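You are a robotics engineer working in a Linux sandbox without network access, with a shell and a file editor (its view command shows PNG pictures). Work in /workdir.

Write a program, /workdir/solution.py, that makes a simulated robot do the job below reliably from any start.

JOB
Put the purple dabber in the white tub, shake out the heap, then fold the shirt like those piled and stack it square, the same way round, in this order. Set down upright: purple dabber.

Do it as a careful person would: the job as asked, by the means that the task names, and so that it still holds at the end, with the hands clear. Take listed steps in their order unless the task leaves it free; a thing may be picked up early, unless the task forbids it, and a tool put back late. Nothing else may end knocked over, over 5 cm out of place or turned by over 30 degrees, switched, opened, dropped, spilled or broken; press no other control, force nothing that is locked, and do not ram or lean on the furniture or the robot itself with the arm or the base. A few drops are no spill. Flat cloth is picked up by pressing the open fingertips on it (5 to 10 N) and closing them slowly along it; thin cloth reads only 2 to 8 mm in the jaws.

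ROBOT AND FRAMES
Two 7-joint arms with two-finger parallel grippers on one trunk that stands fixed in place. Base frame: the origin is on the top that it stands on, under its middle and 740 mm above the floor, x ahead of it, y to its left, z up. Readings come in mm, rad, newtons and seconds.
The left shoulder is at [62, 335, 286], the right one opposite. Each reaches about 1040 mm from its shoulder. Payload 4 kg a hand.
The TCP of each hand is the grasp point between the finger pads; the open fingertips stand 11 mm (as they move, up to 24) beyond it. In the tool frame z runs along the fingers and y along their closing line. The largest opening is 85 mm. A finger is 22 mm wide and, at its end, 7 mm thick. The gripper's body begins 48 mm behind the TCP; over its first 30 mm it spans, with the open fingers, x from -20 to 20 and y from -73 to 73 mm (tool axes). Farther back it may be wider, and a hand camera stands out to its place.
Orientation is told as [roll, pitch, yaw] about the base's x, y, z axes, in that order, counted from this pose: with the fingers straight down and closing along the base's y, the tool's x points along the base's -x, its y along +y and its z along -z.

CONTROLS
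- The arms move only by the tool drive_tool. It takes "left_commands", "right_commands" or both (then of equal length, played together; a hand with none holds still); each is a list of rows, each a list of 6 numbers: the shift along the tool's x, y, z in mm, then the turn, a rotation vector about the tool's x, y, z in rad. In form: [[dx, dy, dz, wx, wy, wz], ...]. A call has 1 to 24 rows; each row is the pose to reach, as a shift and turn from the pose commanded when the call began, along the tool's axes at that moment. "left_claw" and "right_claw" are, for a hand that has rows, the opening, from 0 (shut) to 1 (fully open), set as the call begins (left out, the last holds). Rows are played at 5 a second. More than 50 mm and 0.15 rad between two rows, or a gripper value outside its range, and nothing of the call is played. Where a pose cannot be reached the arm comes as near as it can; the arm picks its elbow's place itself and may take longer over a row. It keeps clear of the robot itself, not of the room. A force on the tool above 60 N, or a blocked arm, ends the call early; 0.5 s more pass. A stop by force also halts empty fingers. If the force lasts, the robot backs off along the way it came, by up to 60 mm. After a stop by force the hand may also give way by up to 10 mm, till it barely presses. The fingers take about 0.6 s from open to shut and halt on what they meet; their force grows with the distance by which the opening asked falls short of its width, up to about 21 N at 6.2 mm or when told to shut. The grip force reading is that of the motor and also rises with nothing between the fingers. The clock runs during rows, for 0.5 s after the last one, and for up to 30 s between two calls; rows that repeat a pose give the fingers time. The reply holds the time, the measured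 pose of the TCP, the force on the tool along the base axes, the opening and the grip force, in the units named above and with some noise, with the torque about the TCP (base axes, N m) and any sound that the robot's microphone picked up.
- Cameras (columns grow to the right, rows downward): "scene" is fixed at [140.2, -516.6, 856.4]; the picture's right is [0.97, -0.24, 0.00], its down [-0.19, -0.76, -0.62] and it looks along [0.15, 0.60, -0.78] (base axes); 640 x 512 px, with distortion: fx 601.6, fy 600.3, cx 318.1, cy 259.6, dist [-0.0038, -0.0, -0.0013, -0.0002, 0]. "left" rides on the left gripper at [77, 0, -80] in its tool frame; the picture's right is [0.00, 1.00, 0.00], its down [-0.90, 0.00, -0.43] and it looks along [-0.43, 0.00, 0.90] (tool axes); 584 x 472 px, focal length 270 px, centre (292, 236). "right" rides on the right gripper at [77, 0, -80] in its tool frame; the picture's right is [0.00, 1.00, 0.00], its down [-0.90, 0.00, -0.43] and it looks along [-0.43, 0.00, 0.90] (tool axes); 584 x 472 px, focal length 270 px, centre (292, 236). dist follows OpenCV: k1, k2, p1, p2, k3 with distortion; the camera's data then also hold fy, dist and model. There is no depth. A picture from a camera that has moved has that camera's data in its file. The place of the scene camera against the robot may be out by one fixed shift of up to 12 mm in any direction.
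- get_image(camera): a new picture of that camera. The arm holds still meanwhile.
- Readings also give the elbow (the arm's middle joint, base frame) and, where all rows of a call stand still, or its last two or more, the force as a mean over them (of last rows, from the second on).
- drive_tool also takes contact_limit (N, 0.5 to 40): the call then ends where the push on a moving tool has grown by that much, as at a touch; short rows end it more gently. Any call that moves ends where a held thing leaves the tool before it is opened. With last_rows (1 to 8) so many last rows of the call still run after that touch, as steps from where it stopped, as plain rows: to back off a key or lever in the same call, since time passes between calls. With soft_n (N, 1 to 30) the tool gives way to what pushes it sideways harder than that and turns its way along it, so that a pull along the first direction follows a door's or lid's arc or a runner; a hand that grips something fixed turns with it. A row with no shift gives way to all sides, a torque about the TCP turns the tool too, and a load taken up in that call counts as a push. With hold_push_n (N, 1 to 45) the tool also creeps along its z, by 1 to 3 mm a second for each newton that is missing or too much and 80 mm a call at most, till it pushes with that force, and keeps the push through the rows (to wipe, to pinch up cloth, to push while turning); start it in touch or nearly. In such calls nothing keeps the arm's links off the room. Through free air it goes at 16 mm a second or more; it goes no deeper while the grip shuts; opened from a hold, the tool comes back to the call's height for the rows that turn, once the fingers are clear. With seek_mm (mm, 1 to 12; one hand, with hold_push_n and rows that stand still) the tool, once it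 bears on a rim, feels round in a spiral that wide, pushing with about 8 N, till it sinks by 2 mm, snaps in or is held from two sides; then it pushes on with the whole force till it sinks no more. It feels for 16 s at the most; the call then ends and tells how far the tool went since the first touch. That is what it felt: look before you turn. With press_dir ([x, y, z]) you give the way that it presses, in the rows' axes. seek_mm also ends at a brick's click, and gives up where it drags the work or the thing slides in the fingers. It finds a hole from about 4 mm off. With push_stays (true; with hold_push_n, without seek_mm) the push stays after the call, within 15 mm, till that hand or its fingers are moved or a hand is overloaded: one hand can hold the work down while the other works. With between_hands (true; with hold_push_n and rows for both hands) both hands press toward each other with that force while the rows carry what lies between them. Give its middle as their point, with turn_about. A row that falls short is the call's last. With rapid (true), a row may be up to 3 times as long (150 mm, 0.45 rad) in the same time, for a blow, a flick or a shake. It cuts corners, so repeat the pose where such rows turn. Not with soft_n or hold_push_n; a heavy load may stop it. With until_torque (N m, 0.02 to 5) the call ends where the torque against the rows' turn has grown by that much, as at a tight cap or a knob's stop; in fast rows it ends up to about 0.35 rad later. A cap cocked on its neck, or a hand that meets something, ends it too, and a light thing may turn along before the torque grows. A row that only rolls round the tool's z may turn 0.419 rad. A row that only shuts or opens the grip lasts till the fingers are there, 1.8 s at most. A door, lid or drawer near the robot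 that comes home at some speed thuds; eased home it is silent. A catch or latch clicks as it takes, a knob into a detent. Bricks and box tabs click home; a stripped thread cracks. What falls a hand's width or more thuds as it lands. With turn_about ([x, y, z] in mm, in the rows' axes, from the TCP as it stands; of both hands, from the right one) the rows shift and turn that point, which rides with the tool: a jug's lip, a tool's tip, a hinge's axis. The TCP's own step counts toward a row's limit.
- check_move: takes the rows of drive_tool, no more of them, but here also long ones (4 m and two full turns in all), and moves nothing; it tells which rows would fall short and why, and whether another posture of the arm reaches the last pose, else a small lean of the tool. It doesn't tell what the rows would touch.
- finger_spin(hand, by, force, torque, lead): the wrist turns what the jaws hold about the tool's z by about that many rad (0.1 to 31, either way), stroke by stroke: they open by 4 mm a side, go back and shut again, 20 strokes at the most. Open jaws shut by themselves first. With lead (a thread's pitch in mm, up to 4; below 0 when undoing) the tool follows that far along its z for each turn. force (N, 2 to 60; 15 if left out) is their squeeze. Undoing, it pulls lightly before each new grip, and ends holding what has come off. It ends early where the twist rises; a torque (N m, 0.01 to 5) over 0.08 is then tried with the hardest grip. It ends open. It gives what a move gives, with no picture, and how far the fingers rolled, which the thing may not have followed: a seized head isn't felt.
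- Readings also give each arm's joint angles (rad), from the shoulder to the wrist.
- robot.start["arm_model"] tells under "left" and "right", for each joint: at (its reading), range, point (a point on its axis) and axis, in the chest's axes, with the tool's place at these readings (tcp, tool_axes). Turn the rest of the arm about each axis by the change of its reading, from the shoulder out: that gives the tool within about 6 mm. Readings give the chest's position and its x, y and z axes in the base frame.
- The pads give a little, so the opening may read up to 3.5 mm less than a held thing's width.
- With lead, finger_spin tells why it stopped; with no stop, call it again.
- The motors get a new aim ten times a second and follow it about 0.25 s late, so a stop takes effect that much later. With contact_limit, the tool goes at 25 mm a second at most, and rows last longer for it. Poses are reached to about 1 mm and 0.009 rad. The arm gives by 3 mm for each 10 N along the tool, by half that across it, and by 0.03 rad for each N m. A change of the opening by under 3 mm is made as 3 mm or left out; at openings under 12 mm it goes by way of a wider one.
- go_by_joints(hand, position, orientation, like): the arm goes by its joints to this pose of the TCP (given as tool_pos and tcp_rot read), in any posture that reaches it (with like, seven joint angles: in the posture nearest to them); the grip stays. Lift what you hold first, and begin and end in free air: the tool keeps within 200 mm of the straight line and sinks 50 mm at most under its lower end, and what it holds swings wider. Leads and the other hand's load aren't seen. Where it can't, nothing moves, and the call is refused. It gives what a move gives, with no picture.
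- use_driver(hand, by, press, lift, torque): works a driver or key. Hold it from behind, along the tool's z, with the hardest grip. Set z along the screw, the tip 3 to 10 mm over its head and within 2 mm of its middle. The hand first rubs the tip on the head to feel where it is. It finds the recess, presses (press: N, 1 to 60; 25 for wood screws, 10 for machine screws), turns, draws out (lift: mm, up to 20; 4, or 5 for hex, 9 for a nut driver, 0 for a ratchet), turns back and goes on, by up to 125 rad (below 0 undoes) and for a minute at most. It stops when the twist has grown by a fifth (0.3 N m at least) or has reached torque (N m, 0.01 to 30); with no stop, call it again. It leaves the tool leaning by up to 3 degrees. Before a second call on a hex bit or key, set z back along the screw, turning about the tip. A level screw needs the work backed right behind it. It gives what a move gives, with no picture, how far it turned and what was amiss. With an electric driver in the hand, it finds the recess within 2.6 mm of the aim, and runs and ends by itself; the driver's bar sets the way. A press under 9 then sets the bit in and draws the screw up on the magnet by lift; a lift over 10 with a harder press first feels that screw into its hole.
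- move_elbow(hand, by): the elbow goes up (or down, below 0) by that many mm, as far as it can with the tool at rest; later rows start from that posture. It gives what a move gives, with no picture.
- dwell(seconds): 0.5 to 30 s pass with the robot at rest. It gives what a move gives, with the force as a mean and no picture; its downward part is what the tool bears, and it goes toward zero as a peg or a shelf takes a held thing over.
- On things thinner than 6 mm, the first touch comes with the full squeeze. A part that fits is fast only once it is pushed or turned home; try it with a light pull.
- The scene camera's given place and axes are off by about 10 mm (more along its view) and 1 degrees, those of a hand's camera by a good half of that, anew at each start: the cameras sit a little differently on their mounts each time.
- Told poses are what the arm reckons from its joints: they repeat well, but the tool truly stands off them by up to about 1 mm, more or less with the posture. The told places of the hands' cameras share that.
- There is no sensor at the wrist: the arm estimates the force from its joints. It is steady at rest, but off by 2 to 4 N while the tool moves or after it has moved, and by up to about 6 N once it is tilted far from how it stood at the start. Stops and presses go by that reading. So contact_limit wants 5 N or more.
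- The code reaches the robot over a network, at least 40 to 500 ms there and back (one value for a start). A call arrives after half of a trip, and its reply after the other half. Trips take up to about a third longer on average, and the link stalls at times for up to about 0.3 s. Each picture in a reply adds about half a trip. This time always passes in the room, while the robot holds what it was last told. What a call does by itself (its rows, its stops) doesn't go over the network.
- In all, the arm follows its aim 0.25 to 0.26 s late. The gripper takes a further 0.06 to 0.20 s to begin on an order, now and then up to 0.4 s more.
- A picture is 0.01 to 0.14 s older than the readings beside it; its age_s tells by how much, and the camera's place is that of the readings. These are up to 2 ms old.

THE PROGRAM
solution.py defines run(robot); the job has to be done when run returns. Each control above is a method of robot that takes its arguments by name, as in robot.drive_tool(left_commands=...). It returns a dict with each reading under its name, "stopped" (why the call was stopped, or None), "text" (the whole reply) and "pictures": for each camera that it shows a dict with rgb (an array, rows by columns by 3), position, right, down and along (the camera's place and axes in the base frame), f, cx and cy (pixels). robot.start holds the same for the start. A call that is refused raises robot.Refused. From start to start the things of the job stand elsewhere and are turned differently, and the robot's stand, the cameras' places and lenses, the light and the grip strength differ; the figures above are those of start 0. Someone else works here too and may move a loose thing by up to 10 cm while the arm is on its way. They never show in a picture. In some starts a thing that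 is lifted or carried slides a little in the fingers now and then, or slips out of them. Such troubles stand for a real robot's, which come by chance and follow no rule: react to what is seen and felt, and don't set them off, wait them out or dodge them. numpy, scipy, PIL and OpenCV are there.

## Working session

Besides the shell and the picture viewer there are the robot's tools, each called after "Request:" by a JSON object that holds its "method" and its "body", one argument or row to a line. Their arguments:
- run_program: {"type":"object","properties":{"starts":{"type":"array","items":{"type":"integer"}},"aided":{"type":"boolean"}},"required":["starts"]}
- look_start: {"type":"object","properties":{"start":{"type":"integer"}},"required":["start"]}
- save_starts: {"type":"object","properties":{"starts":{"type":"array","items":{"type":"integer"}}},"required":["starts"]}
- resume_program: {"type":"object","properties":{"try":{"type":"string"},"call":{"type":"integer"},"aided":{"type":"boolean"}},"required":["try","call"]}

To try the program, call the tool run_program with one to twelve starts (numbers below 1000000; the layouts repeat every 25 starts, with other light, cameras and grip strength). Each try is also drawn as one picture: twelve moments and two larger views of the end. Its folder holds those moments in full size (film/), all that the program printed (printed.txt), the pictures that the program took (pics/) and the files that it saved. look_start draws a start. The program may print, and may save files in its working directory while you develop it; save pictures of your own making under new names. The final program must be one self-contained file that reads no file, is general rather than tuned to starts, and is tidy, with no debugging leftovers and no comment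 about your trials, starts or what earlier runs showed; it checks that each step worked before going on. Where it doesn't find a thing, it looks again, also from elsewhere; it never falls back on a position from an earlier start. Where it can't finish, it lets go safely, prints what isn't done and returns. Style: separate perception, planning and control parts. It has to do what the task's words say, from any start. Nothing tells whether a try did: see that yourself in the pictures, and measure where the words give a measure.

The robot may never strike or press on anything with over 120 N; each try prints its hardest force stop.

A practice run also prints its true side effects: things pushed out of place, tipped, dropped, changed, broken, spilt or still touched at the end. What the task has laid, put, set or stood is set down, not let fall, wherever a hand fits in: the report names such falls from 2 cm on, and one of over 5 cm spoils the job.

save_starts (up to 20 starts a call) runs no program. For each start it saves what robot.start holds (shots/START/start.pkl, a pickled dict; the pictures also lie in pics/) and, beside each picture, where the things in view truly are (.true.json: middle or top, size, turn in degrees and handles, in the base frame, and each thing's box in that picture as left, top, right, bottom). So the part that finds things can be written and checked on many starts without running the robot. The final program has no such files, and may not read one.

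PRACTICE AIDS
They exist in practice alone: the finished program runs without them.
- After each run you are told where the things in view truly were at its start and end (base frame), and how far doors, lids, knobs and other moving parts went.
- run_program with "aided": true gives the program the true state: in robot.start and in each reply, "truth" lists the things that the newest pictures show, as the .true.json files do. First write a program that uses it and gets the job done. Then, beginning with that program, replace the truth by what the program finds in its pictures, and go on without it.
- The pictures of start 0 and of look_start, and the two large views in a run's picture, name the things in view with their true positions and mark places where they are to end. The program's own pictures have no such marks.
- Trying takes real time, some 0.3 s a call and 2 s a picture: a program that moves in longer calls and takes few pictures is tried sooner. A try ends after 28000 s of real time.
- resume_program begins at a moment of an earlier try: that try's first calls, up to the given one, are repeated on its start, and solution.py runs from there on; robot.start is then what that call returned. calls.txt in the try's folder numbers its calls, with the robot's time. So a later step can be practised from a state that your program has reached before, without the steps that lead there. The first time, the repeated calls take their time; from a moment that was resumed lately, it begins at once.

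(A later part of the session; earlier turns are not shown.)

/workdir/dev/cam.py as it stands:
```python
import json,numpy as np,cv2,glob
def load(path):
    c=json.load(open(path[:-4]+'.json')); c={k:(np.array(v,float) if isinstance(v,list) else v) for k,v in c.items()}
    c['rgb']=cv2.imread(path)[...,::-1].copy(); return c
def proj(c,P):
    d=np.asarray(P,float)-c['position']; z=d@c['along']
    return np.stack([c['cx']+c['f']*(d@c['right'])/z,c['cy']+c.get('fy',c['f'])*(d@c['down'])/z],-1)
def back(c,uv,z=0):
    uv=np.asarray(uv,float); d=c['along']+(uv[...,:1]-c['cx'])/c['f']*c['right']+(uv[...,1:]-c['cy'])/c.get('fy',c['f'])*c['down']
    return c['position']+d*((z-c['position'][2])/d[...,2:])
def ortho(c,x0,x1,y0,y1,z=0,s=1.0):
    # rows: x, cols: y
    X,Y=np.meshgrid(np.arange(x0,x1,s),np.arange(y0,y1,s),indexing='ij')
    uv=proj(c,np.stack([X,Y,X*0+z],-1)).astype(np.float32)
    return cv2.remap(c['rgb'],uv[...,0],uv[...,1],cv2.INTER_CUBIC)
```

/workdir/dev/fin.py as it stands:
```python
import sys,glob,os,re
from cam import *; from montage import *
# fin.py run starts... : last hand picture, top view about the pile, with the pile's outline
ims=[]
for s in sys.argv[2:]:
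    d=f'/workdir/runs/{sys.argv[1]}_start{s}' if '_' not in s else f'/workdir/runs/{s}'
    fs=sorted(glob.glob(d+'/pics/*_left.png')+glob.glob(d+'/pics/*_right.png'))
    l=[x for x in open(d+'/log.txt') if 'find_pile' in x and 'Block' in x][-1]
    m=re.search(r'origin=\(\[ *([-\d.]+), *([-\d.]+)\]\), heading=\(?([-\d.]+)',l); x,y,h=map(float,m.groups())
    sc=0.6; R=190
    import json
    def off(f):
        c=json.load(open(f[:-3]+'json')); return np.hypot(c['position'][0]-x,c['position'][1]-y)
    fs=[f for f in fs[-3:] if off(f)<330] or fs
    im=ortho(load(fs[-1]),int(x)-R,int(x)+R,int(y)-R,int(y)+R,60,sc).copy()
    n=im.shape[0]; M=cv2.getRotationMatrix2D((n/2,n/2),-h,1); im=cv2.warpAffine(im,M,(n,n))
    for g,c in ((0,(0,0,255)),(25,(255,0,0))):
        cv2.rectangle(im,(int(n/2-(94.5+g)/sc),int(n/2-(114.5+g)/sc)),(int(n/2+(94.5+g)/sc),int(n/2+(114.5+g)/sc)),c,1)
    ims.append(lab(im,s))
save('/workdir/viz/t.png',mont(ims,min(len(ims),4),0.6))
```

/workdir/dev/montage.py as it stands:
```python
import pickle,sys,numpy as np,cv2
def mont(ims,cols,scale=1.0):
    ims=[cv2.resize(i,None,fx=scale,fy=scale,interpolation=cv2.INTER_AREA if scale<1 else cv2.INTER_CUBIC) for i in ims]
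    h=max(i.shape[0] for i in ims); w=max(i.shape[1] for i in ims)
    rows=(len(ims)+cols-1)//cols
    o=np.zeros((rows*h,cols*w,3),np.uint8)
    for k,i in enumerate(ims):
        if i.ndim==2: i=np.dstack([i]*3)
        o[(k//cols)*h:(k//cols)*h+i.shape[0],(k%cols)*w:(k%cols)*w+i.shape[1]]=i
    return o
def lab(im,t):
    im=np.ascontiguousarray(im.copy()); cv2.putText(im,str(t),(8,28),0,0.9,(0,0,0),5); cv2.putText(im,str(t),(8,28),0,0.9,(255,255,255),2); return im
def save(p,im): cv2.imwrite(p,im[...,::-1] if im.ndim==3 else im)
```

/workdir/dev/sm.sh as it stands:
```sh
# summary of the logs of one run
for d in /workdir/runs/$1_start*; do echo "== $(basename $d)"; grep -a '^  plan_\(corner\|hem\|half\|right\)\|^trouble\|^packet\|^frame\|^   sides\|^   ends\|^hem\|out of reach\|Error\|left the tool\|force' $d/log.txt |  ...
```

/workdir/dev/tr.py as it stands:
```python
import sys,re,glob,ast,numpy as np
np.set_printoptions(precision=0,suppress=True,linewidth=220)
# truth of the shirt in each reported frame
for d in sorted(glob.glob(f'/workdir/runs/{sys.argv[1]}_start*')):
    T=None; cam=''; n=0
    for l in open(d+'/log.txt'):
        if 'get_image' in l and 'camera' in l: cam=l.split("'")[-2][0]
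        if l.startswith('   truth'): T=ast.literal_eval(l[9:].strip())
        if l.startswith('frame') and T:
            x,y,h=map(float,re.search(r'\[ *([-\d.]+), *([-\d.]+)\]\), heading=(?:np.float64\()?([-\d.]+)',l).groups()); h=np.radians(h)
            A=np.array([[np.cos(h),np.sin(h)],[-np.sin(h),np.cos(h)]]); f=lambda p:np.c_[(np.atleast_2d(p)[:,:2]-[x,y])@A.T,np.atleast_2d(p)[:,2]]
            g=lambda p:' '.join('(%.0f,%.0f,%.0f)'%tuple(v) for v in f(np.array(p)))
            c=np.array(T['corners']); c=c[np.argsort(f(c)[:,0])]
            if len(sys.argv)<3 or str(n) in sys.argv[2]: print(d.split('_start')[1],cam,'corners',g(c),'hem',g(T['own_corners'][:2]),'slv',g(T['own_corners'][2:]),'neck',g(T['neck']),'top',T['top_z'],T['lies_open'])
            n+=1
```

View /workdir/start0/pics/000_scene.png

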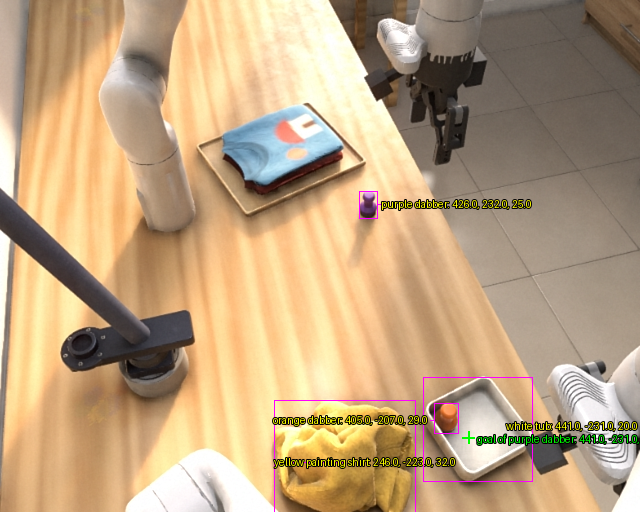

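```bash
cd /workdir/dev; python3 fin.py 030 5 16 7 2 13 1; python3 tr.py 030; bash sm.sh 030 | head -150
```

```text
1 l corners (6,-140,5) (12,152,12) (366,-190,26) (374,167,10) hem (20,157,8) (16,-139,3) slv (321,-199,1) (311,196,1) neck (420,-14,7) top 31 0.9
1 l corners (1,-157,6) (3,166,14) (137,198,13) (149,-195,15) hem (172,142,2) (167,-126,1) slv (95,-188,1) (108,211,1) neck (209,-10,8) top 30 0.5
1 l corners (-16,-69,79) (-4,95,68) (192,-82,52) (196,93,52) hem (193,37,47) (166,-11,47) slv (86,17,47) (118,-13,68) neck (205,-8,48) top 90 0.28
13 r corners (12,-149,2) (21,144,7) (346,-209,10) (375,178,12) hem (40,153,4) (12,-149,2) slv (326,-222,1) (322,184,1) neck (421,-15,2) top 42 0.91
13 r corners (8,-143,13) (15,173,15) (166,-182,7) (183,197,13) hem (134,166,3) (156,-129,2) slv (110,-180,1) (134,184,1) neck (230,5,2) top 31 0.52
13 l corners (-38,-81,32) (4,85,54) (218,-78,53) (223,90,61) hem (78,-73,57) (7,22,45) slv (110,19,47) (140,-21,64) neck (225,3,47) top 79 0.33
16 l corners (1,137,5) (11,-141,14) (360,-184,7) (360,182,16) hem (10,145,2) (16,-143,5) slv (303,-162,1) (305,180,1) neck (415,-7,2) top 31 0.9
16 r corners (10,-160,18) (13,163,24) (167,-182,12) (199,148,6) hem (191,150,2) (167,-129,1) slv (108,-178,1) (114,195,1) neck (221,-6,3) top 36 0.51
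16 l corners (7,89,68) (8,-53,88) (212,-96,61) (214,91,58) hem (202,37,48) (196,-13,47) slv (128,36,46) (130,-27,55) neck (220,-2,49) top 98 0.28
2 l corners (9,150,10) (13,-143,6) (359,188,10) (375,-185,19) hem (18,153,5) (22,-142,2) slv (322,-163,1) (313,186,1) neck (421,-11,2) top 29 0.9
2 r corners (11,-170,15) (13,153,23) (157,-205,19) (202,145,5) hem (193,150,3) (181,-139,2) slv (125,-171,1) (114,186,1) neck (218,-18,6) top 28 0.5
2 l corners (-0,-63,72) (4,94,50) (209,-89,56) (210,92,63) hem (210,47,47) (192,1,47) slv (110,39,47) (127,-13,65) neck (218,-13,53) top 81 0.27
5 l corners (12,-150,2) (14,149,9) (378,-176,11) (379,156,10) hem (14,149,9) (21,-142,2) slv (306,-170,5) (316,168,3) neck (421,-23,2) top 29 0.89
5 r corners (7,-161,10) (8,157,19) (142,193,10) (165,-188,11) hem (164,153,2) (167,-135,2) slv (109,-187,6) (113,192,3) neck (220,-10,2) top 34 0.5
5 l corners (-1,-76,74) (5,92,60) (203,90,66) (211,-87,65) hem (191,33,47) (181,-12,47) slv (105,42,49) (133,-6,67) neck (215,-8,49) top 92 0.28
7 r corners (24,147,2) (30,-140,11) (366,185,13) (374,-180,9) hem (33,146,1) (37,-129,1) slv (312,-170,1) (313,189,6) neck (423,-2,2) top 31 0.9
7 r corners (14,161,19) (15,-154,27) (159,-199,9) (173,182,16) hem (155,153,11) (157,-140,11) slv (108,-186,1) (122,184,5) neck (225,-12,2) top 32 0.51
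7 l corners (4,83,65) (19,-87,51) (210,98,67) (236,-60,57) hem (176,33,57) (158,13,47) slv (115,25,46) (141,10,59) neck (224,-6,47) top 96 0.29
== 030_start1
hem [[ 124, -302], [ 219, -422]] 56 roof None area 27461
 plan_corner_hang 1.8s -> 5.5 1, turns=([-182, -232])) ([150, -90]), (15.0)) 
hem [[188, 65], [ 272, -221]] 4 roof None area 81652
 plan_hem_hang 5.0s -> 20.8 -1, turns=([-225, -135])) ([80, 30]), -10) 
frame ([72, 37]), (-11)) area 135152 cut False roof [295 -17]
 sides [-129 -152 -155 -154 -157 -156 -158 -160 -162 -177 -207 -207 -198 -139 -69] [144 153 153 154 157 157 158 156 157 175 203 197 174 97 42]
 ends [ 0 1 1 -0 -1 -1 0 -0 -0 0 0 1 -1] [420 424 432 426 421 420 419 423 427 427 415 409 403]
 plan_half_fold 15.8s -> 5.2 -1, turns=([-180, -180])) ([ 330, -110]), 90) 
frame ([ 333, -123]), (91)) area 73655 cut False roof [ 83 -15]
 sides [-163 -180 -195 -196 -205 -193 -135 -64] [163 158 195 217 209 183 134 41]
 ends [ 1 1 0 -0 1 1 -1 -2 -1 -1 -1 -1 2] [204 209 221 217 212 210 211 214 216 216 204 199 198]
frame ([488, 306]), 180) area 40766 cut False roof [74 -9]
 sides [-90 -94 -97 -99 -96 -90 -82] [101 101 97 97 96 96 94]
 ends [ 3 -23 -20 -17 -14 -11 -9 -9 -8 -8 -8 -8 -8] [166 197 209 209 204 201 201 204 209 214 205 201 195]
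packet_error -0
== 030_start13
hem [[ 110, -179], [ 235, -275]] 55 roof None area 27927
 plan_corner_hang 1.0s -> 9.2 1, turns=([-182, -57])) ([190, 250]), (-60.0)) 
hem [[359, 259], [ 94, 114]] 3 roof None area 83398
 plan_hem_hang 5.6s -> 55.2 -1, turns=([-45, 45])) ([110, 250]), -30) 
frame ([102, 246]), (-28)) area 134452 cut False roof [292 -18]
 sides [-153 -160 -157 -157 -160 -158 -158 -157 -160 -197 -232 -215 -173 -93] [135 155 158 159 158 159 157 158 156 174 190 189 175 85]
 ends [-2 -3 -1 -1 -1 1 0 0 1 2 2 4 6] [402 420 418 414 412 412 414 419 427 419 409 403 396]
 plan_half_fold 13.3s -> 14.6 -1, turns=([-180, 0])) ([290, 20]), 90) 
frame ([301, -1]), (91)) area 74432 cut False roof [102 -6]
 sides [-146 -152 -181 -199 -198 -187 -137 -78] [167 168 179 195 201 198 159 68]
 ends [ 5 0 -1 -1 -2 -1 -1 -0 -2 1 0 -1 1] [212 221 228 235 227 223 222 222 224 230 230 216 211]
frame ([445, 435]), 169) area 46421 cut False roof [107 -8]
 sides [-108 -105 -98 -99 -100 -97 -92 -82] [93 92 91 91 94 92 92 88]
 ends [-19 -33 -36 -32 -28 -24 -20 -17 -11 -6 -0 1 1] [210 223 235 231 226 223 223 225 229 238 233 227 218]
packet_error 10
trouble the shirt does not lie neatly on the pile
hem [[198, 375], [439, 327]] 18 roof [346 461] area 58185
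== 030_start16
hem [[ 120, -203], [ 265, -262]] 54 roof None area 28630
 plan_corner_hang 2.2s -> 2.6 1, turns=([-184, -42])) ([180, 100]), (-15.0)) 
hem [[301, 224], [213, -49]] 5 roof None area 88104
 plan_hem_hang 6.0s -> 5.2 -1, turns=([-225, -135])) ([110, 50]), 0) 
frame ([104, 33]), (2)) area 137272 cut False roof [289 -19]
 sides [-148 -155 -158 -161 -159 -162 -161 -162 -190 -200 -197 -195 -178 -128 -65] [142 152 158 159 161 162 163 161 167 186 190 191 182 103 39]
 ends [-3 -2 -1 -1 -1 -0 -1 -0 1 2 1 2 1] [415 423 431 424 418 417 418 422 425 425 416 409 403]
 plan_half_fold 13.8s -> 7.6 -1, turns=([-180, 0])) ([300, 90]), -75) 
#68 raise_elbows<follow<carry<fold_in_half t=181.4 (1368s cpu 28) L(433 139 38) w3.2 F(1 1 -2) e125 R(160 65 38) w3.6 F(1 -4 -2) e76 ['left hand out of reach, approached as far as the arm can: row 1']
#74 raise_elbows<follow<travel<look t=205.9 (1426s cpu 28) L(425 313 238) w85.2 F(1 1 -1) e127 R(280 57 194) w85.2 F(0 -3 0) e46 ['left hand out of reach, approached as far as the arm can: row 1']
#76 raise_elbows<follow<travel<look t=209.1 (1429s cpu 28) L(417 488 313) w85.2 F(-0 1 0) e201 R(400 50 224) w85.2 F(-0 -1 -2) e48 ['left hand out of reach, approached as far as the arm can: row 1']
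frame ([294, 110]), (-74)) area 75248 cut False roof [ 87 -15]
 sides [-162 -163 -200 -204 -198 -187 -138 -64] [168 163 193 205 201 190 149 51]
 ends [-0 1 0 -1 -1 -1 -0 -1 0 -0 1 -0 0] [209 215 225 225 219 218 217 218 221 223 211 206 205]
frame ([497, 424]), 177) area 41418 cut False roof [ 88 -17]
 sides [-66 -76 -85 -92 -96 -97 -96 -80] [ 97 101 102 101 103 100 102 56]
 ends [82 31 -4 -6 -4 -4 -4 -4 -3 -3 -5 -8 -7] [215 220 224 227 220 216 216 216 216 222 217 210 205]
packet_error -8
== 030_start2
hem [[ 97, -186], [ 203, -298]] 55 roof None area 27728
 plan_corner_hang 2.2s -> 2.9 1, turns=([-182, -52])) ([180, 80]), (-15.0)) 
hem [[300, 199], [221, -79]] 5 roof None area 76435
 plan_hem_hang 4.3s -> 4.3 -1, turns=([-225, -135])) ([110, 30]), 0) 
frame ([99, 38]), (-3)) area 135391 cut False roof [296 -17]
 sides [-120 -157 -157 -157 -158 -157 -159 -159 -161 -174 -180 -188 -186 -141 -72] [154 158 157 158 158 157 158 160 160 187 197 200 175 100 46]
 ends [ 4 4 3 1 1 0 -0 -0 -0 -1 -0 -0 1] [421 426 436 431 423 420 421 424 426 431 416 409 402]
 plan_half_fold 22.1s -> 5.8 -1, turns=([-180, 0])) ([300, 90]), -75) 
#70 raise_elbows<follow<carry<fold_in_half t=184.2 (1447s cpu 34) L(430 137 38) w3.6 F(-0 0 0) e122 R(164 65 36) w3.6 F(1 -2 1) e111 ['left hand out of reach, approached as far as the arm can: row 1']
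frame ([300, 114]), (-75)) area 74483 cut False roof [ 86 -22]
 sides [-167 -169 -184 -194 -205 -198 -143 -72] [159 156 185 199 202 186 151 42]
 ends [ 1 -0 -0 0 -0 1 -0 -1 0 -0 -1 0 -0] [209 217 224 218 214 214 215 218 223 217 209 208 207]
frame ([432, 439]), 194) area 39534 cut False roof [ 84 -25]
 sides [-77 -82 -86 -90 -92 -92 -91 -72] [93 92 96 96 96 96 97 46]
 ends [80 2 -5 -3 -2 -2 -1 0 1 2 2 1 2] [208 217 227 222 219 216 216 216 222 222 211 211 209]
packet_error -9
== 030_start5
hem [[ 100, -168], [ 188, -298]] 56 roof None area 27715
 plan_corner_hang 2.8s -> 3.8 1, turns=([-182, -45])) ([170, 60]), (-15.0)) 
hem [[292, 191], [213, -92]] 5 roof None area 77942
 plan_hem_hang 4.1s -> 4.9 -1, turns=([-225, -135])) ([100, 30]), 0) 
frame ([86, 26]), (-0)) area 133275 cut False roof [293 -20]
 sides [-123 -158 -157 -156 -158 -157 -160 -159 -166 -181 -185 -192 -179 -125 -70] [150 157 157 157 157 160 158 158 156 176 185 185 174 99 33]
 ends [-1 -0 -0 -0 0 -0 -1 -1 1 -0 -0 0 0] [416 425 429 421 418 417 418 420 430 420 413 408 401]
 plan_half_fold 12.0s -> 6.1 -1, turns=([-180, -180])) ([ 330, -110]), 90) 
frame ([ 335, -133]), (90)) area 73989 cut False roof [ 93 -17]
 sides [-161 -162 -191 -196 -203 -192 -142 -80] [162 160 187 201 206 181 111 53]
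 ends [-0 -0 0 1 -0 -1 -0 -1 -2 0 -1 0 -0] [214 220 230 225 220 217 216 219 220 227 215 207 200]
frame ([429, 384]), 179) area 41034 cut False roof [ 94 -15]
 sides [-84 -89 -91 -91 -90 -90 -88 -83] [93 97 99 99 99 97 99 66]
 ends [28 -3 -7 -7 -2 0 1 2 2 2 4 1 0] [212 222 231 225 220 218 217 219 220 228 220 216 210]
packet_error -8
== 030_start7
hem [[ 61, -194], [ 194, -272]] 56 roof None area 27857
 plan_corner_hang 2.8s -> 8.1 1, turns=([-182, -44])) ([160, 70]), (0.0)) 
hem [[248, 222], [242, -75]] 5 roof None area 81541
 plan_hem_hang 4.2s -> 17.3 -1, turns=([-45, 45])) ([310, 310]), -90) 
frame ([312, 331]), (-90)) area 136813 cut False roof [294 -16]
 sides [-134 -157 -158 -160 -162 -162 -163 -161 -161 -190 -187 -193 -187 -136 -58] [134 158 158 161 160 161 162 161 179 190 201 196 176 107 51]
 ends [ 3 2 1 0 -0 -2 -2 -1 -0 0 1 3 7] [415 422 429 430 425 422 419 419 424 430 422 410 404]
 plan_half_fold 12.1s -> 11.5 -1, turns=([-180, 0])) ([290, -70]), 90) 
#77 raise_elbows<follow<carry<fold_in_half t=221.7 (1545s cpu 25) L(149 -79 38) w3.2 F(2 -1 0) e55 R(431 -82 38) w4.0 F(-1 0 -2) e93 ['right hand out of reach, approached as far as the arm can: row 1'
frame ([288, -95]), (90)) area 75228 cut False roof [ 95 -14]
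 sides [-159 -163 -187 -194 -200 -196 -150 -81] [163 163 179 199 206 192 142 62]
 ends [ 0 1 0 -3 -2 1 -3 -1 -1 -1 -1 0 0] [215 222 231 227 222 221 220 223 227 232 220 213 206]
frame ([399, 463]), 172) area 41482 cut False roof [101 -10]
 sides [-73 -86 -83 -88 -91 -86 -78 -67] [ 94 97 100 102 106 105 104 85]
 ends [ 99 12 -4 -3 -4 -9 -11 -7 -5 -2 -2 2 4] [146 207 229 228 222 221 221 223 226 233 228 221 216]
packet_error -7
```

View /workdir/viz/t.png

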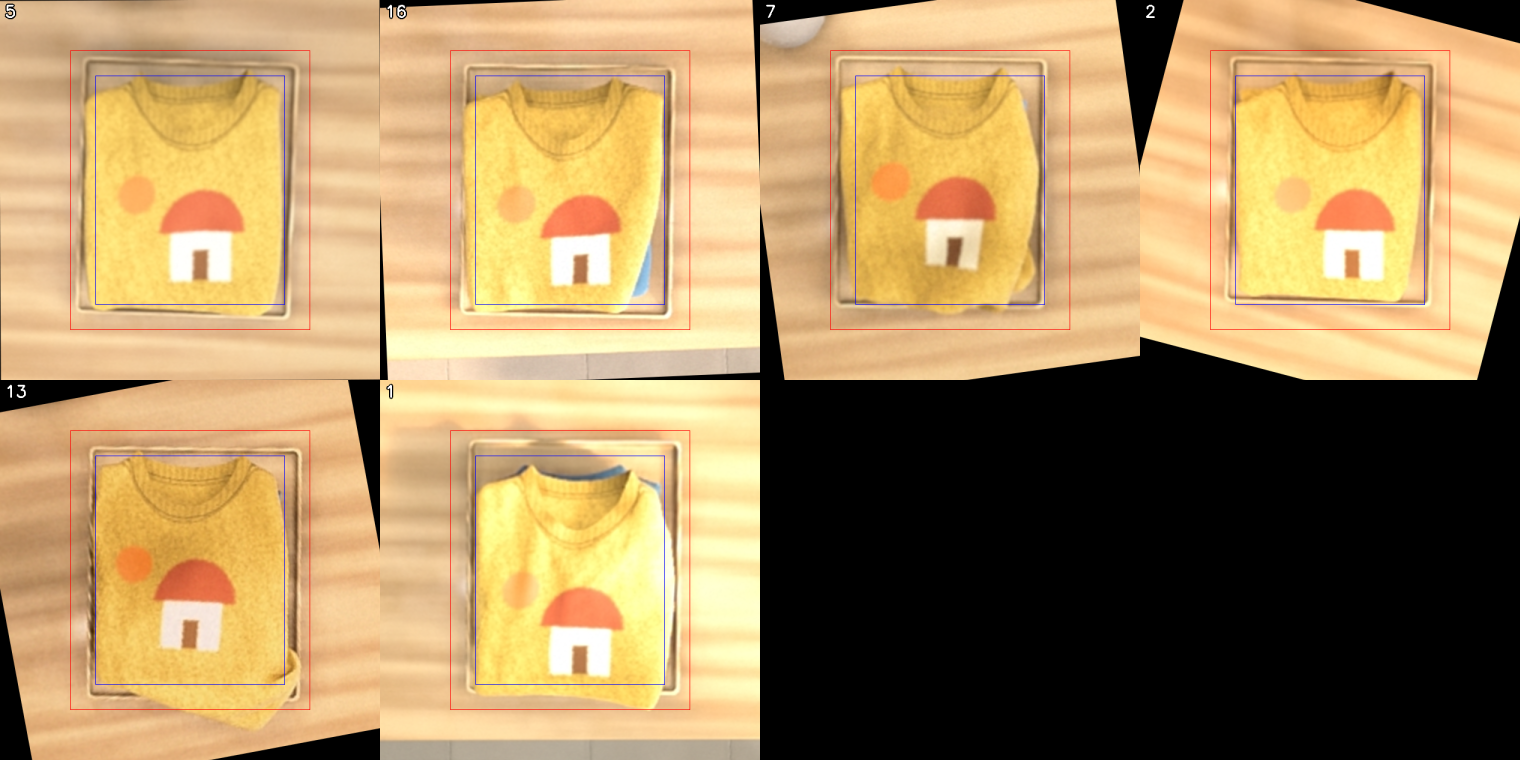

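```bash
cd /workdir; ls runs | tail -12; ls runs/030_start5 runs/030_start5/film; cat runs/030_start5/printed.txt; cat dev/last.py; cat dev/row.py; cat dev/xhead.py; cat dev/xb.sh; cat dev/x4.py
```

```text
026_start4
026_start5
026_start7
027_start5
028_start5
029_start5
030_start1
030_start13
030_start16
030_start2
030_start5
030_start7
runs/030_start5:
calls.txt
film
film.png
log.txt
pics
printed.txt
raw.txt
solution.py

runs/030_start5/film:
00_0s.png
01_22s.png
02_36s.png
03_54s.png
04_66s.png
05_84s.png
06_100s.png
07_120s.png
08_150s.png
09_182s.png
10_210s.png
11_234s.png
import sys,glob,os
from montage import *
d=sorted(glob.glob(f'/workdir/runs/{sys.argv[1]}*'))[-1]; n=int(sys.argv[2]); cols=int(sys.argv[3]); sc=float(sys.argv[4])
fs=sorted(glob.glob(d+'/pics/*.png'))[-n:]
save('/workdir/viz/s.png',mont([lab(cv2.resize(cv2.imread(f)[...,::-1],(584,472)),os.path.basename(f)[:-4]) for f in fs],cols,sc))
import sys,glob,os,re
from montage import *
# row.py run scale first_index starts... : one row of hand pictures for each start
run,sc,first=sys.argv[1],float(sys.argv[2]),int(sys.argv[3]); rows=[]
for s in sys.argv[4:]:
    fs=[f for f in sorted(glob.glob(f'/workdir/runs/{run}_start{s}/pics/*.png')) if int(os.path.basename(f).split('_')[0])>=first]
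    rows.append([lab(cv2.imread(f)[:300,100:484,::-1],s+':'+os.path.basename(f)[:-4]) for f in fs])
n=max(map(len,rows)); ims=[]
for r in rows: ims+=r+[np.zeros_like(r[0])]*(n-len(r))
save('/workdir/viz/s.png',mont(ims,n,sc))


def setup(robot):
    job = Job(robot); rig, scene = job.rig, job.scene
    scene.table = Block(Frame(vec(0, 220), 0), (1120, 1344), 0)
    scene.tub = Block(Frame(vec(446, -308), 24), (115, 115), 40)
    scene.pile = Block(Frame(vec(319, 389), -1.3), (227, 189), 46)
    log('find_pile', 'Block(frame=Frame(origin=([319., 389.]), heading=-1.3')
    return job, rig, scene, scene.pile


def square_up(outline, frame):
    for _ in range(2):
        offsets = np.arange(-120, 121, 10.0)
        slope, start = stats.theilslopes(outline.ends(frame, offsets)[0], offsets)[:2]
        frame = Frame(frame.world((start, 0)), frame.heading - np.degrees(np.arctan(slope)))
        frame.origin = frame.world((0, np.median(np.mean(outline.sides(frame, np.arange(20, 220, 10.0)), 0))))
    return frame
cd /workdir; sed '/^def run(robot)/,$d' src/e_job.py > /tmp/job.py; cat dev/xhead.py $1 >> /tmp/job.py; dev/build.sh /tmp/job.py; python3 -c "import ast;ast.parse(open('solution.py').read())"; date


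def run(robot):
    import pickle
    job, rig, scene, pile = setup(robot)
    rig.swing_to('left', pose((400, 300), 396, 0)); rig.swing_to('right', pose((400, -300), 396, 0))
    data = []
    real = robot.r
    class Rec:
        Refused = robot.Refused
        def drive_tool(s, **k):
            before = rig.readings; r = real.drive_tool(**k)
            keep = lambda d: {x: d[x] for x in d if x.startswith(('left', 'right', 'text', 'clock'))}
            data.append((k, keep(before), keep(r))); return r
    rig.robot = Rec()
    rng = np.random.default_rng(3)
    def both(l): return np.array([l, l * vec(1, -1, 1, -1, 1, -1)])
    goals = [pose((400, 300), 396, 0), pose((250, 150), 500, -20), pose((200, 560), 400, 60), pose((450, 200), 200, -90, (0, 20)),
             pose((180, 160), 220, 0, (15, 0)), pose((260, 330), 520, 80), pose((500, 500), 250, 30, (-20, 0)), pose((400, 300), 396, 0)]
    for single in (True, False):
        for g in goals:
            rows = rig.rows_to([both(g)], 45)
            try:
                if single:
                    for row in rows: rig.drive([row])
                    rig.drive([rig.now] * 5)
                else: rig.drive(rows)
            except Interrupted as e: log(e, rig.readings['text'][-300:])
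    pickle.dump((data, {k: v for k, v in robot.start.items() if k not in ('pictures', 'truth')}), open('data.pkl', 'wb'))
    for stations in ([[pose((400, 40), 396, 0), pose((400, -40), 396, 0)], both(goals[0])], [[pose((400, -100), 396, 0), pose((400, -700), 396, 0)]],
                     [[pose((400, -300), 396, 0), pose((400, -700), 396, 0)]], [[pose((900, 300), 396, 0), pose((400, -300), 396, 0)]]):
        (places, axes), (place, frame) = tool_frames(np.array(stations)), tool_frames(rig.now); o = {}
        for k, hand in enumerate(HANDS):
            o[hand + "_commands"] = np.c_[(places[:, k] - place[k]) @ frame[k], Rotation.from_matrix(frame[k].T @ axes[:, k]).as_rotvec()].tolist()
        t = time.time(); r = real.check_move(**o); log(round(time.time() - t, 1), {k: v for k, v in r.items() if k != 'truth'})
```

```bash
cd /workdir/dev; cat > endv.py <<'E'
import sys,glob,os
from montage import *
# endv.py run starts... : the last film frame, cropped round the yellow shirt
ims=[]
for s in sys.argv[2:]:
    d=f'/workdir/runs/{sys.argv[1]}_start{s}' if '_' not in s else f'/workdir/runs/{s}'
    f=sorted(glob.glob(d+'/film/*.png'))[-1]; im=cv2.imread(f)[...,::-1]
    r,g,b=im.astype(int).transpose(2,0,1)
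    m=((g-b>85)&(r-g<45)).astype(np.uint8); m=cv2.morphologyEx(m,cv2.MORPH_OPEN,np.ones((5,5)))
    n,l,st,c=cv2.connectedComponentsWithStats(m)
    x,y=c[1+st[1:,4].argmax()] if n>1 else (300,150)
    x,y=int(np.clip(x,110,im.shape[1]-110)),int(np.clip(y,90,im.shape[0]-90))
    ims.append(lab(cv2.resize(im[y-90:y+90,x-110:x+110],None,fx=2.3,fy=2.3,interpolation=cv2.INTER_CUBIC),s))
save('/workdir/viz/s.png',mont(ims,min(3,len(ims)),1))
E
python3 endv.py 030 5 16 7 2 13 1
```

```text
(no output)
```

View /workdir/viz/s.png

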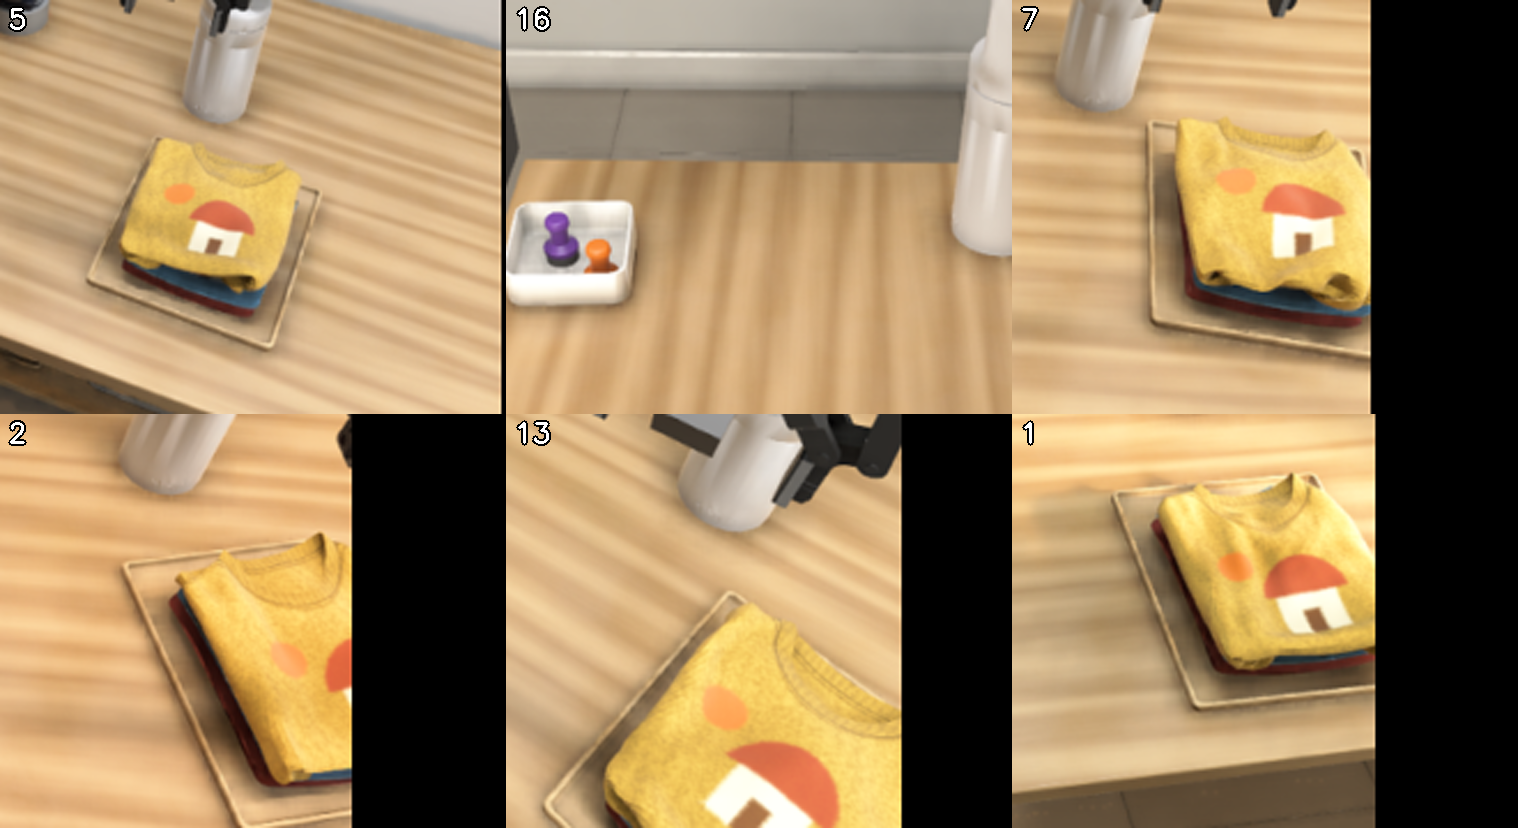

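```bash
cd /workdir; for d in runs/030_*; do echo $d; grep -a 'set_jaws<pinch' $d/log.txt | sed 's/ t=.*cpu [0-9]*)//' ; done; tail -5 runs/030_start5/calls.txt; sed -n '/#75 /,$p' runs/030_start5/log.txt | cut -c1-220 | grep -v truth
```

```text
runs/030_start1
#32 set_jaws<pinch<hang_by_corners L(192 -225 25) w6.0 F(-2 -1 6) e38 R(228 -403 27) w4.8 F(3 -4 12) e37  
#48 set_jaws<pinch<hang_by_hem L(210 51 26) w3.2 F(1 0 11) e10 R(286 -198 26) w4.4 F(1 -0 13) e47  
#63 set_jaws<pinch<fold_in_half L(307 128 26) w4.0 F(0 1 15) e12 R(254 -136 26) w4.4 F(-0 -2 14) e24  
#83 set_jaws<pinch<stack L(236 53 28) w7.6 F(1 -1 12) e44 R(238 -106 28) w6.4 F(1 -1 17) e1  
runs/030_start13
#32 set_jaws<pinch<hang_by_corners L(161 -90 25) w4.4 F(-0 -1 6) e41 R(237 -257 28) w4.8 F(-3 2 16) e69  
#54 set_jaws<pinch<hang_by_hem L(352 234 26) w3.2 F(-1 -3 12) e37 R(119 109 26) w3.6 F(2 -0 8) e50  
#69 set_jaws<pinch<fold_in_half L(347 267 26) w4.0 F(2 -0 12) e12 R(216 32 26) w4.0 F(1 0 11) e10  
#87 set_jaws<pinch<stack L(201 166 29) w3.6 F(3 -1 14) e17 R(206 11 28) w6.8 F(1 0 10) e109  
runs/030_start16
#31 set_jaws<pinch<hang_by_corners L(143 -101 25) w4.4 F(3 2 6) e54 R(265 -244 26) w4.0 F(4 -0 9) e43  
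#49 set_jaws<pinch<hang_by_hem L(314 201 26) w3.2 F(1 -1 11) e2 R(236 -37 26) w3.2 F(3 -1 6) e25  
#64 set_jaws<pinch<fold_in_half L(306 180 26) w3.6 F(1 0 12) e15 R(317 -96 26) w3.6 F(-1 -1 7) e30  
#85 set_jaws<pinch<stack L(395 119 28) w4.4 F(2 1 10) e25 R(436 -34 29) w6.0 F(1 -2 11) e45  
runs/030_start2
#30 set_jaws<pinch<hang_by_corners L(160 -104 25) w4.4 F(1 0 5) e50 R(207 -280 28) w6.4 F(-2 2 16) e66  
#49 set_jaws<pinch<hang_by_hem L(315 175 26) w4.0 F(0 -1 10) e1 R(244 -68 26) w3.6 F(-0 -1 14) e30  
#66 set_jaws<pinch<fold_in_half L(323 161 26) w4.0 F(1 -0 13) e17 R(309 -109 26) w4.0 F(-1 -2 14) e54  
#83 set_jaws<pinch<stack L(400 119 28) w4.4 F(0 0 11) e7 R(438 -34 28) w6.4 F(-0 -1 11) e41  
runs/030_start5
#32 set_jaws<pinch<hang_by_corners L(168 -98 26) w4.4 F(-4 -1 8) e44 R(197 -281 27) w3.6 F(5 -1 10) e58  
#48 set_jaws<pinch<hang_by_hem L(306 167 26) w2.9 F(-0 -1 10) e8 R(234 -80 26) w4.0 F(-1 -0 13) e22  
#63 set_jaws<pinch<fold_in_half L(296 158 26) w3.2 F(-1 -0 12) e17 R(293 -114 26) w5.1 F(1 -1 11) e34  
#82 set_jaws<pinch<stack L(240 47 29) w6.5 F(0 0 10) e53 R(240 -114 28) w6.5 F(1 -0 15) e5  
runs/030_start7
#32 set_jaws<pinch<hang_by_corners L(95 -96 26) w3.6 F(-2 -1 7) e41 R(196 -252 27) w7.6 F(2 -3 11) e40  
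#52 set_jaws<pinch<hang_by_hem L(269 207 27) w3.6 F(1 -2 10) e8 R(261 -56 26) w3.6 F(0 -0 10) e43  
#70 set_jaws<pinch<fold_in_half L(452 122 26) w3.2 F(1 0 10) e60 R(170 125 26) w4.0 F(-1 -1 11) e18  
#92 set_jaws<pinch<stack L(191 80 28) w6.8 F(3 -1 14) e15 R(192 -78 28) w7.2 F(-2 -1 16) e2  
95 225.9 s drive_tool
96 227.5 s drive_tool
97 227.5 s get_image
98 230.5 s go_by_joints
99 233.7 s go_by_joints
#75 swing_to<unwind<travel<look t=178.8 (1447s cpu 25) L(254 384 314) w85.1 F(-0 0 -0) e11 R(399 5 223) w85.1 F(2 -1 -2) e15  
#76 follow<travel<look t=181.7 (1449s cpu 25) L(400 385 225) w85.1 F(-1 -0 -0) e13 R(265 4 395) w85.1 F(-0 0 -1) e2  
#77 picture<look<locate<see_shirt get_image {'camera': 'right'}
frame Frame(origin=array([ 335., -133.]), heading=np.float64(90.76552865098472)) area 73989 cut False roof [ 93. -17.]
   sides [-161. -162. -191. -196. -203. -192. -142.  -80.] [162. 160. 187. 201. 206. 181. 111.  53.]
   ends [-0. -0.  0.  1. -0. -1. -0. -1. -2.  0. -1.  0. -0.] [214. 220. 230. 225. 220. 217. 216. 219. 220. 227. 215. 207. 200.]
#78 follow<travel<pinch t=184.9 (1454s cpu 26) L(303 183 188) w40.1 F(-2 1 0) e20 R(249 -68 256) w40.5 F(-1 2 -0) e2  
#79 follow<travel<pinch t=187.1 (1456s cpu 26) L(238 47 114) w40.1 F(-2 0 1) e65 R(239 -116 112) w40.5 F(0 -1 0) e18  
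#80 raise_elbows<follow<travel<pinch t=188.1 (1457s cpu 26) L(238 48 115) w40.1 F(-2 0 1) e57 R(239 -116 112) w40.5 F(0 -1 1) e18  
#81 pinch<stack<fold_and_stack t=189.9 (1465s cpu 26) L(239 48 28) w40.5 F(-2 1 8) e51 R(239 -115 26) w37.6 F(-0 0 9) e5  
#82 set_jaws<pinch<stack t=195.5 (1510s cpu 26) L(240 47 29) w6.5 F(0 0 10) e53 R(240 -114 28) w6.5 F(1 -0 15) e5  
#83 follow<carry<stack t=198.9 (1540s cpu 26) L(438 50 244) w6.5 F(-1 0 1) e46 R(438 -116 243) w5.1 F(-0 1 1) e25  
#84 follow<carry<stack t=202.2 (1589s cpu 26) L(342 166 384) w6.5 F(-1 -0 0) e3 R(421 21 384) w5.1 F(2 0 -2) e8  
#85 follow<carry<stack t=205.6 (1629s cpu 26) L(249 353 384) w6.1 F(-0 -2 1) e27 R(406 338 381) w4.8 F(-1 1 -2) e10  
#86 follow<carry<stack t=209.8 (1678s cpu 26) L(250 458 220) w6.1 F(-2 0 -0) e29 R(407 441 215) w4.8 F(-3 -0 1) e13  
#87 follow<carry<stack t=212.5 (1716s cpu 26) L(253 294 85) w6.1 F(0 1 -1) e10 R(413 286 82) w4.8 F(-2 0 -1) e104  
#88 raise_elbows<follow<carry<stack t=214.3 (1737s cpu 26) L(253 294 86) w6.1 F(0 1 -1) e10 R(413 286 82) w4.8 F(-2 1 -2) e49  
#89 set_jaws<let_go<stack t=215.9 (1749s cpu 26) L(253 294 86) w46.7 F(0 1 -1) e10 R(413 286 82) w46.7 F(-2 0 -2) e50  
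#90 rise<let_go<stack t=217.8 (1753s cpu 26) L(253 294 196) w46.7 F(0 1 -1) e9 R(413 286 191) w46.7 F(0 -0 -2) e31  
#91 follow<travel<look t=220.3 (1755s cpu 26) L(253 349 312) w84.7 F(0 -1 -1) e41 R(405 116 212) w85.1 F(2 0 -0) e6  
#92 follow<travel<look t=221.9 (1757s cpu 26) L(253 387 389) w84.7 F(-2 0 0) e159 R(399 4 223) w85.1 F(-0 1 -0) e18  
#93 raise_elbows<follow<travel<look t=223.4 (1759s cpu 26) L(253 387 389) w84.7 F(-2 -0 1) e94 R(399 4 222) w85.1 F(-0 1 -0) e18  
#94 picture<look<locate<see_shirt get_image {'camera': 'left'}
frame Frame(origin=array([429., 384.]), heading=179.72152709960938) area 41034 cut False roof [ 94. -15.]
   sides [-84. -89. -91. -91. -90. -90. -88. -83.] [93. 97. 99. 99. 99. 97. 99. 66.]
   ends [28. -3. -7. -7. -2.  0.  1.  2.  2.  2.  4.  1.  0.] [212. 222. 231. 225. 220. 218. 217. 219. 220. 228. 220. 216. 210.]
packet_error -8.652943272123068
#95 follow<travel<look t=225.9 (1763s cpu 26) L(342 199 290) w84.7 F(-1 0 0) e4 R(390 -184 225) w85.1 F(1 1 -1) e11  
#96 follow<travel<look t=227.5 (1764s cpu 26) L(402 73 224) w84.7 F(-2 1 0) e37 R(384 -308 226) w85.1 F(1 -1 -1) e3  
#97 picture<look<locate<see_tub get_image {'camera': 'right'}
  find_tub 0.1s -> Block(frame=Frame(origin=([ 448., -310.]), heading=24), size=(115.0, 115.0), top=40.0, cut=np.False_)
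  find_dabber 0.1s -> Dabber(place=([ 459., -316.]), lying=None, cut=False)
#98 swing_to<go_home<run<run t=230.5 (1768s cpu 27) L(400 300 420) w84.7 F(-0 0 1) e6 R(384 -308 226) w85.1 F(1 -1 -1) e3  
#99 swing_to<go_home<run<run t=233.7 (1772s cpu 27) L(400 300 420) w84.7 F(-0 -0 1) e7 R(400 -300 419) w85.1 F(1 1 -2) e6  
```

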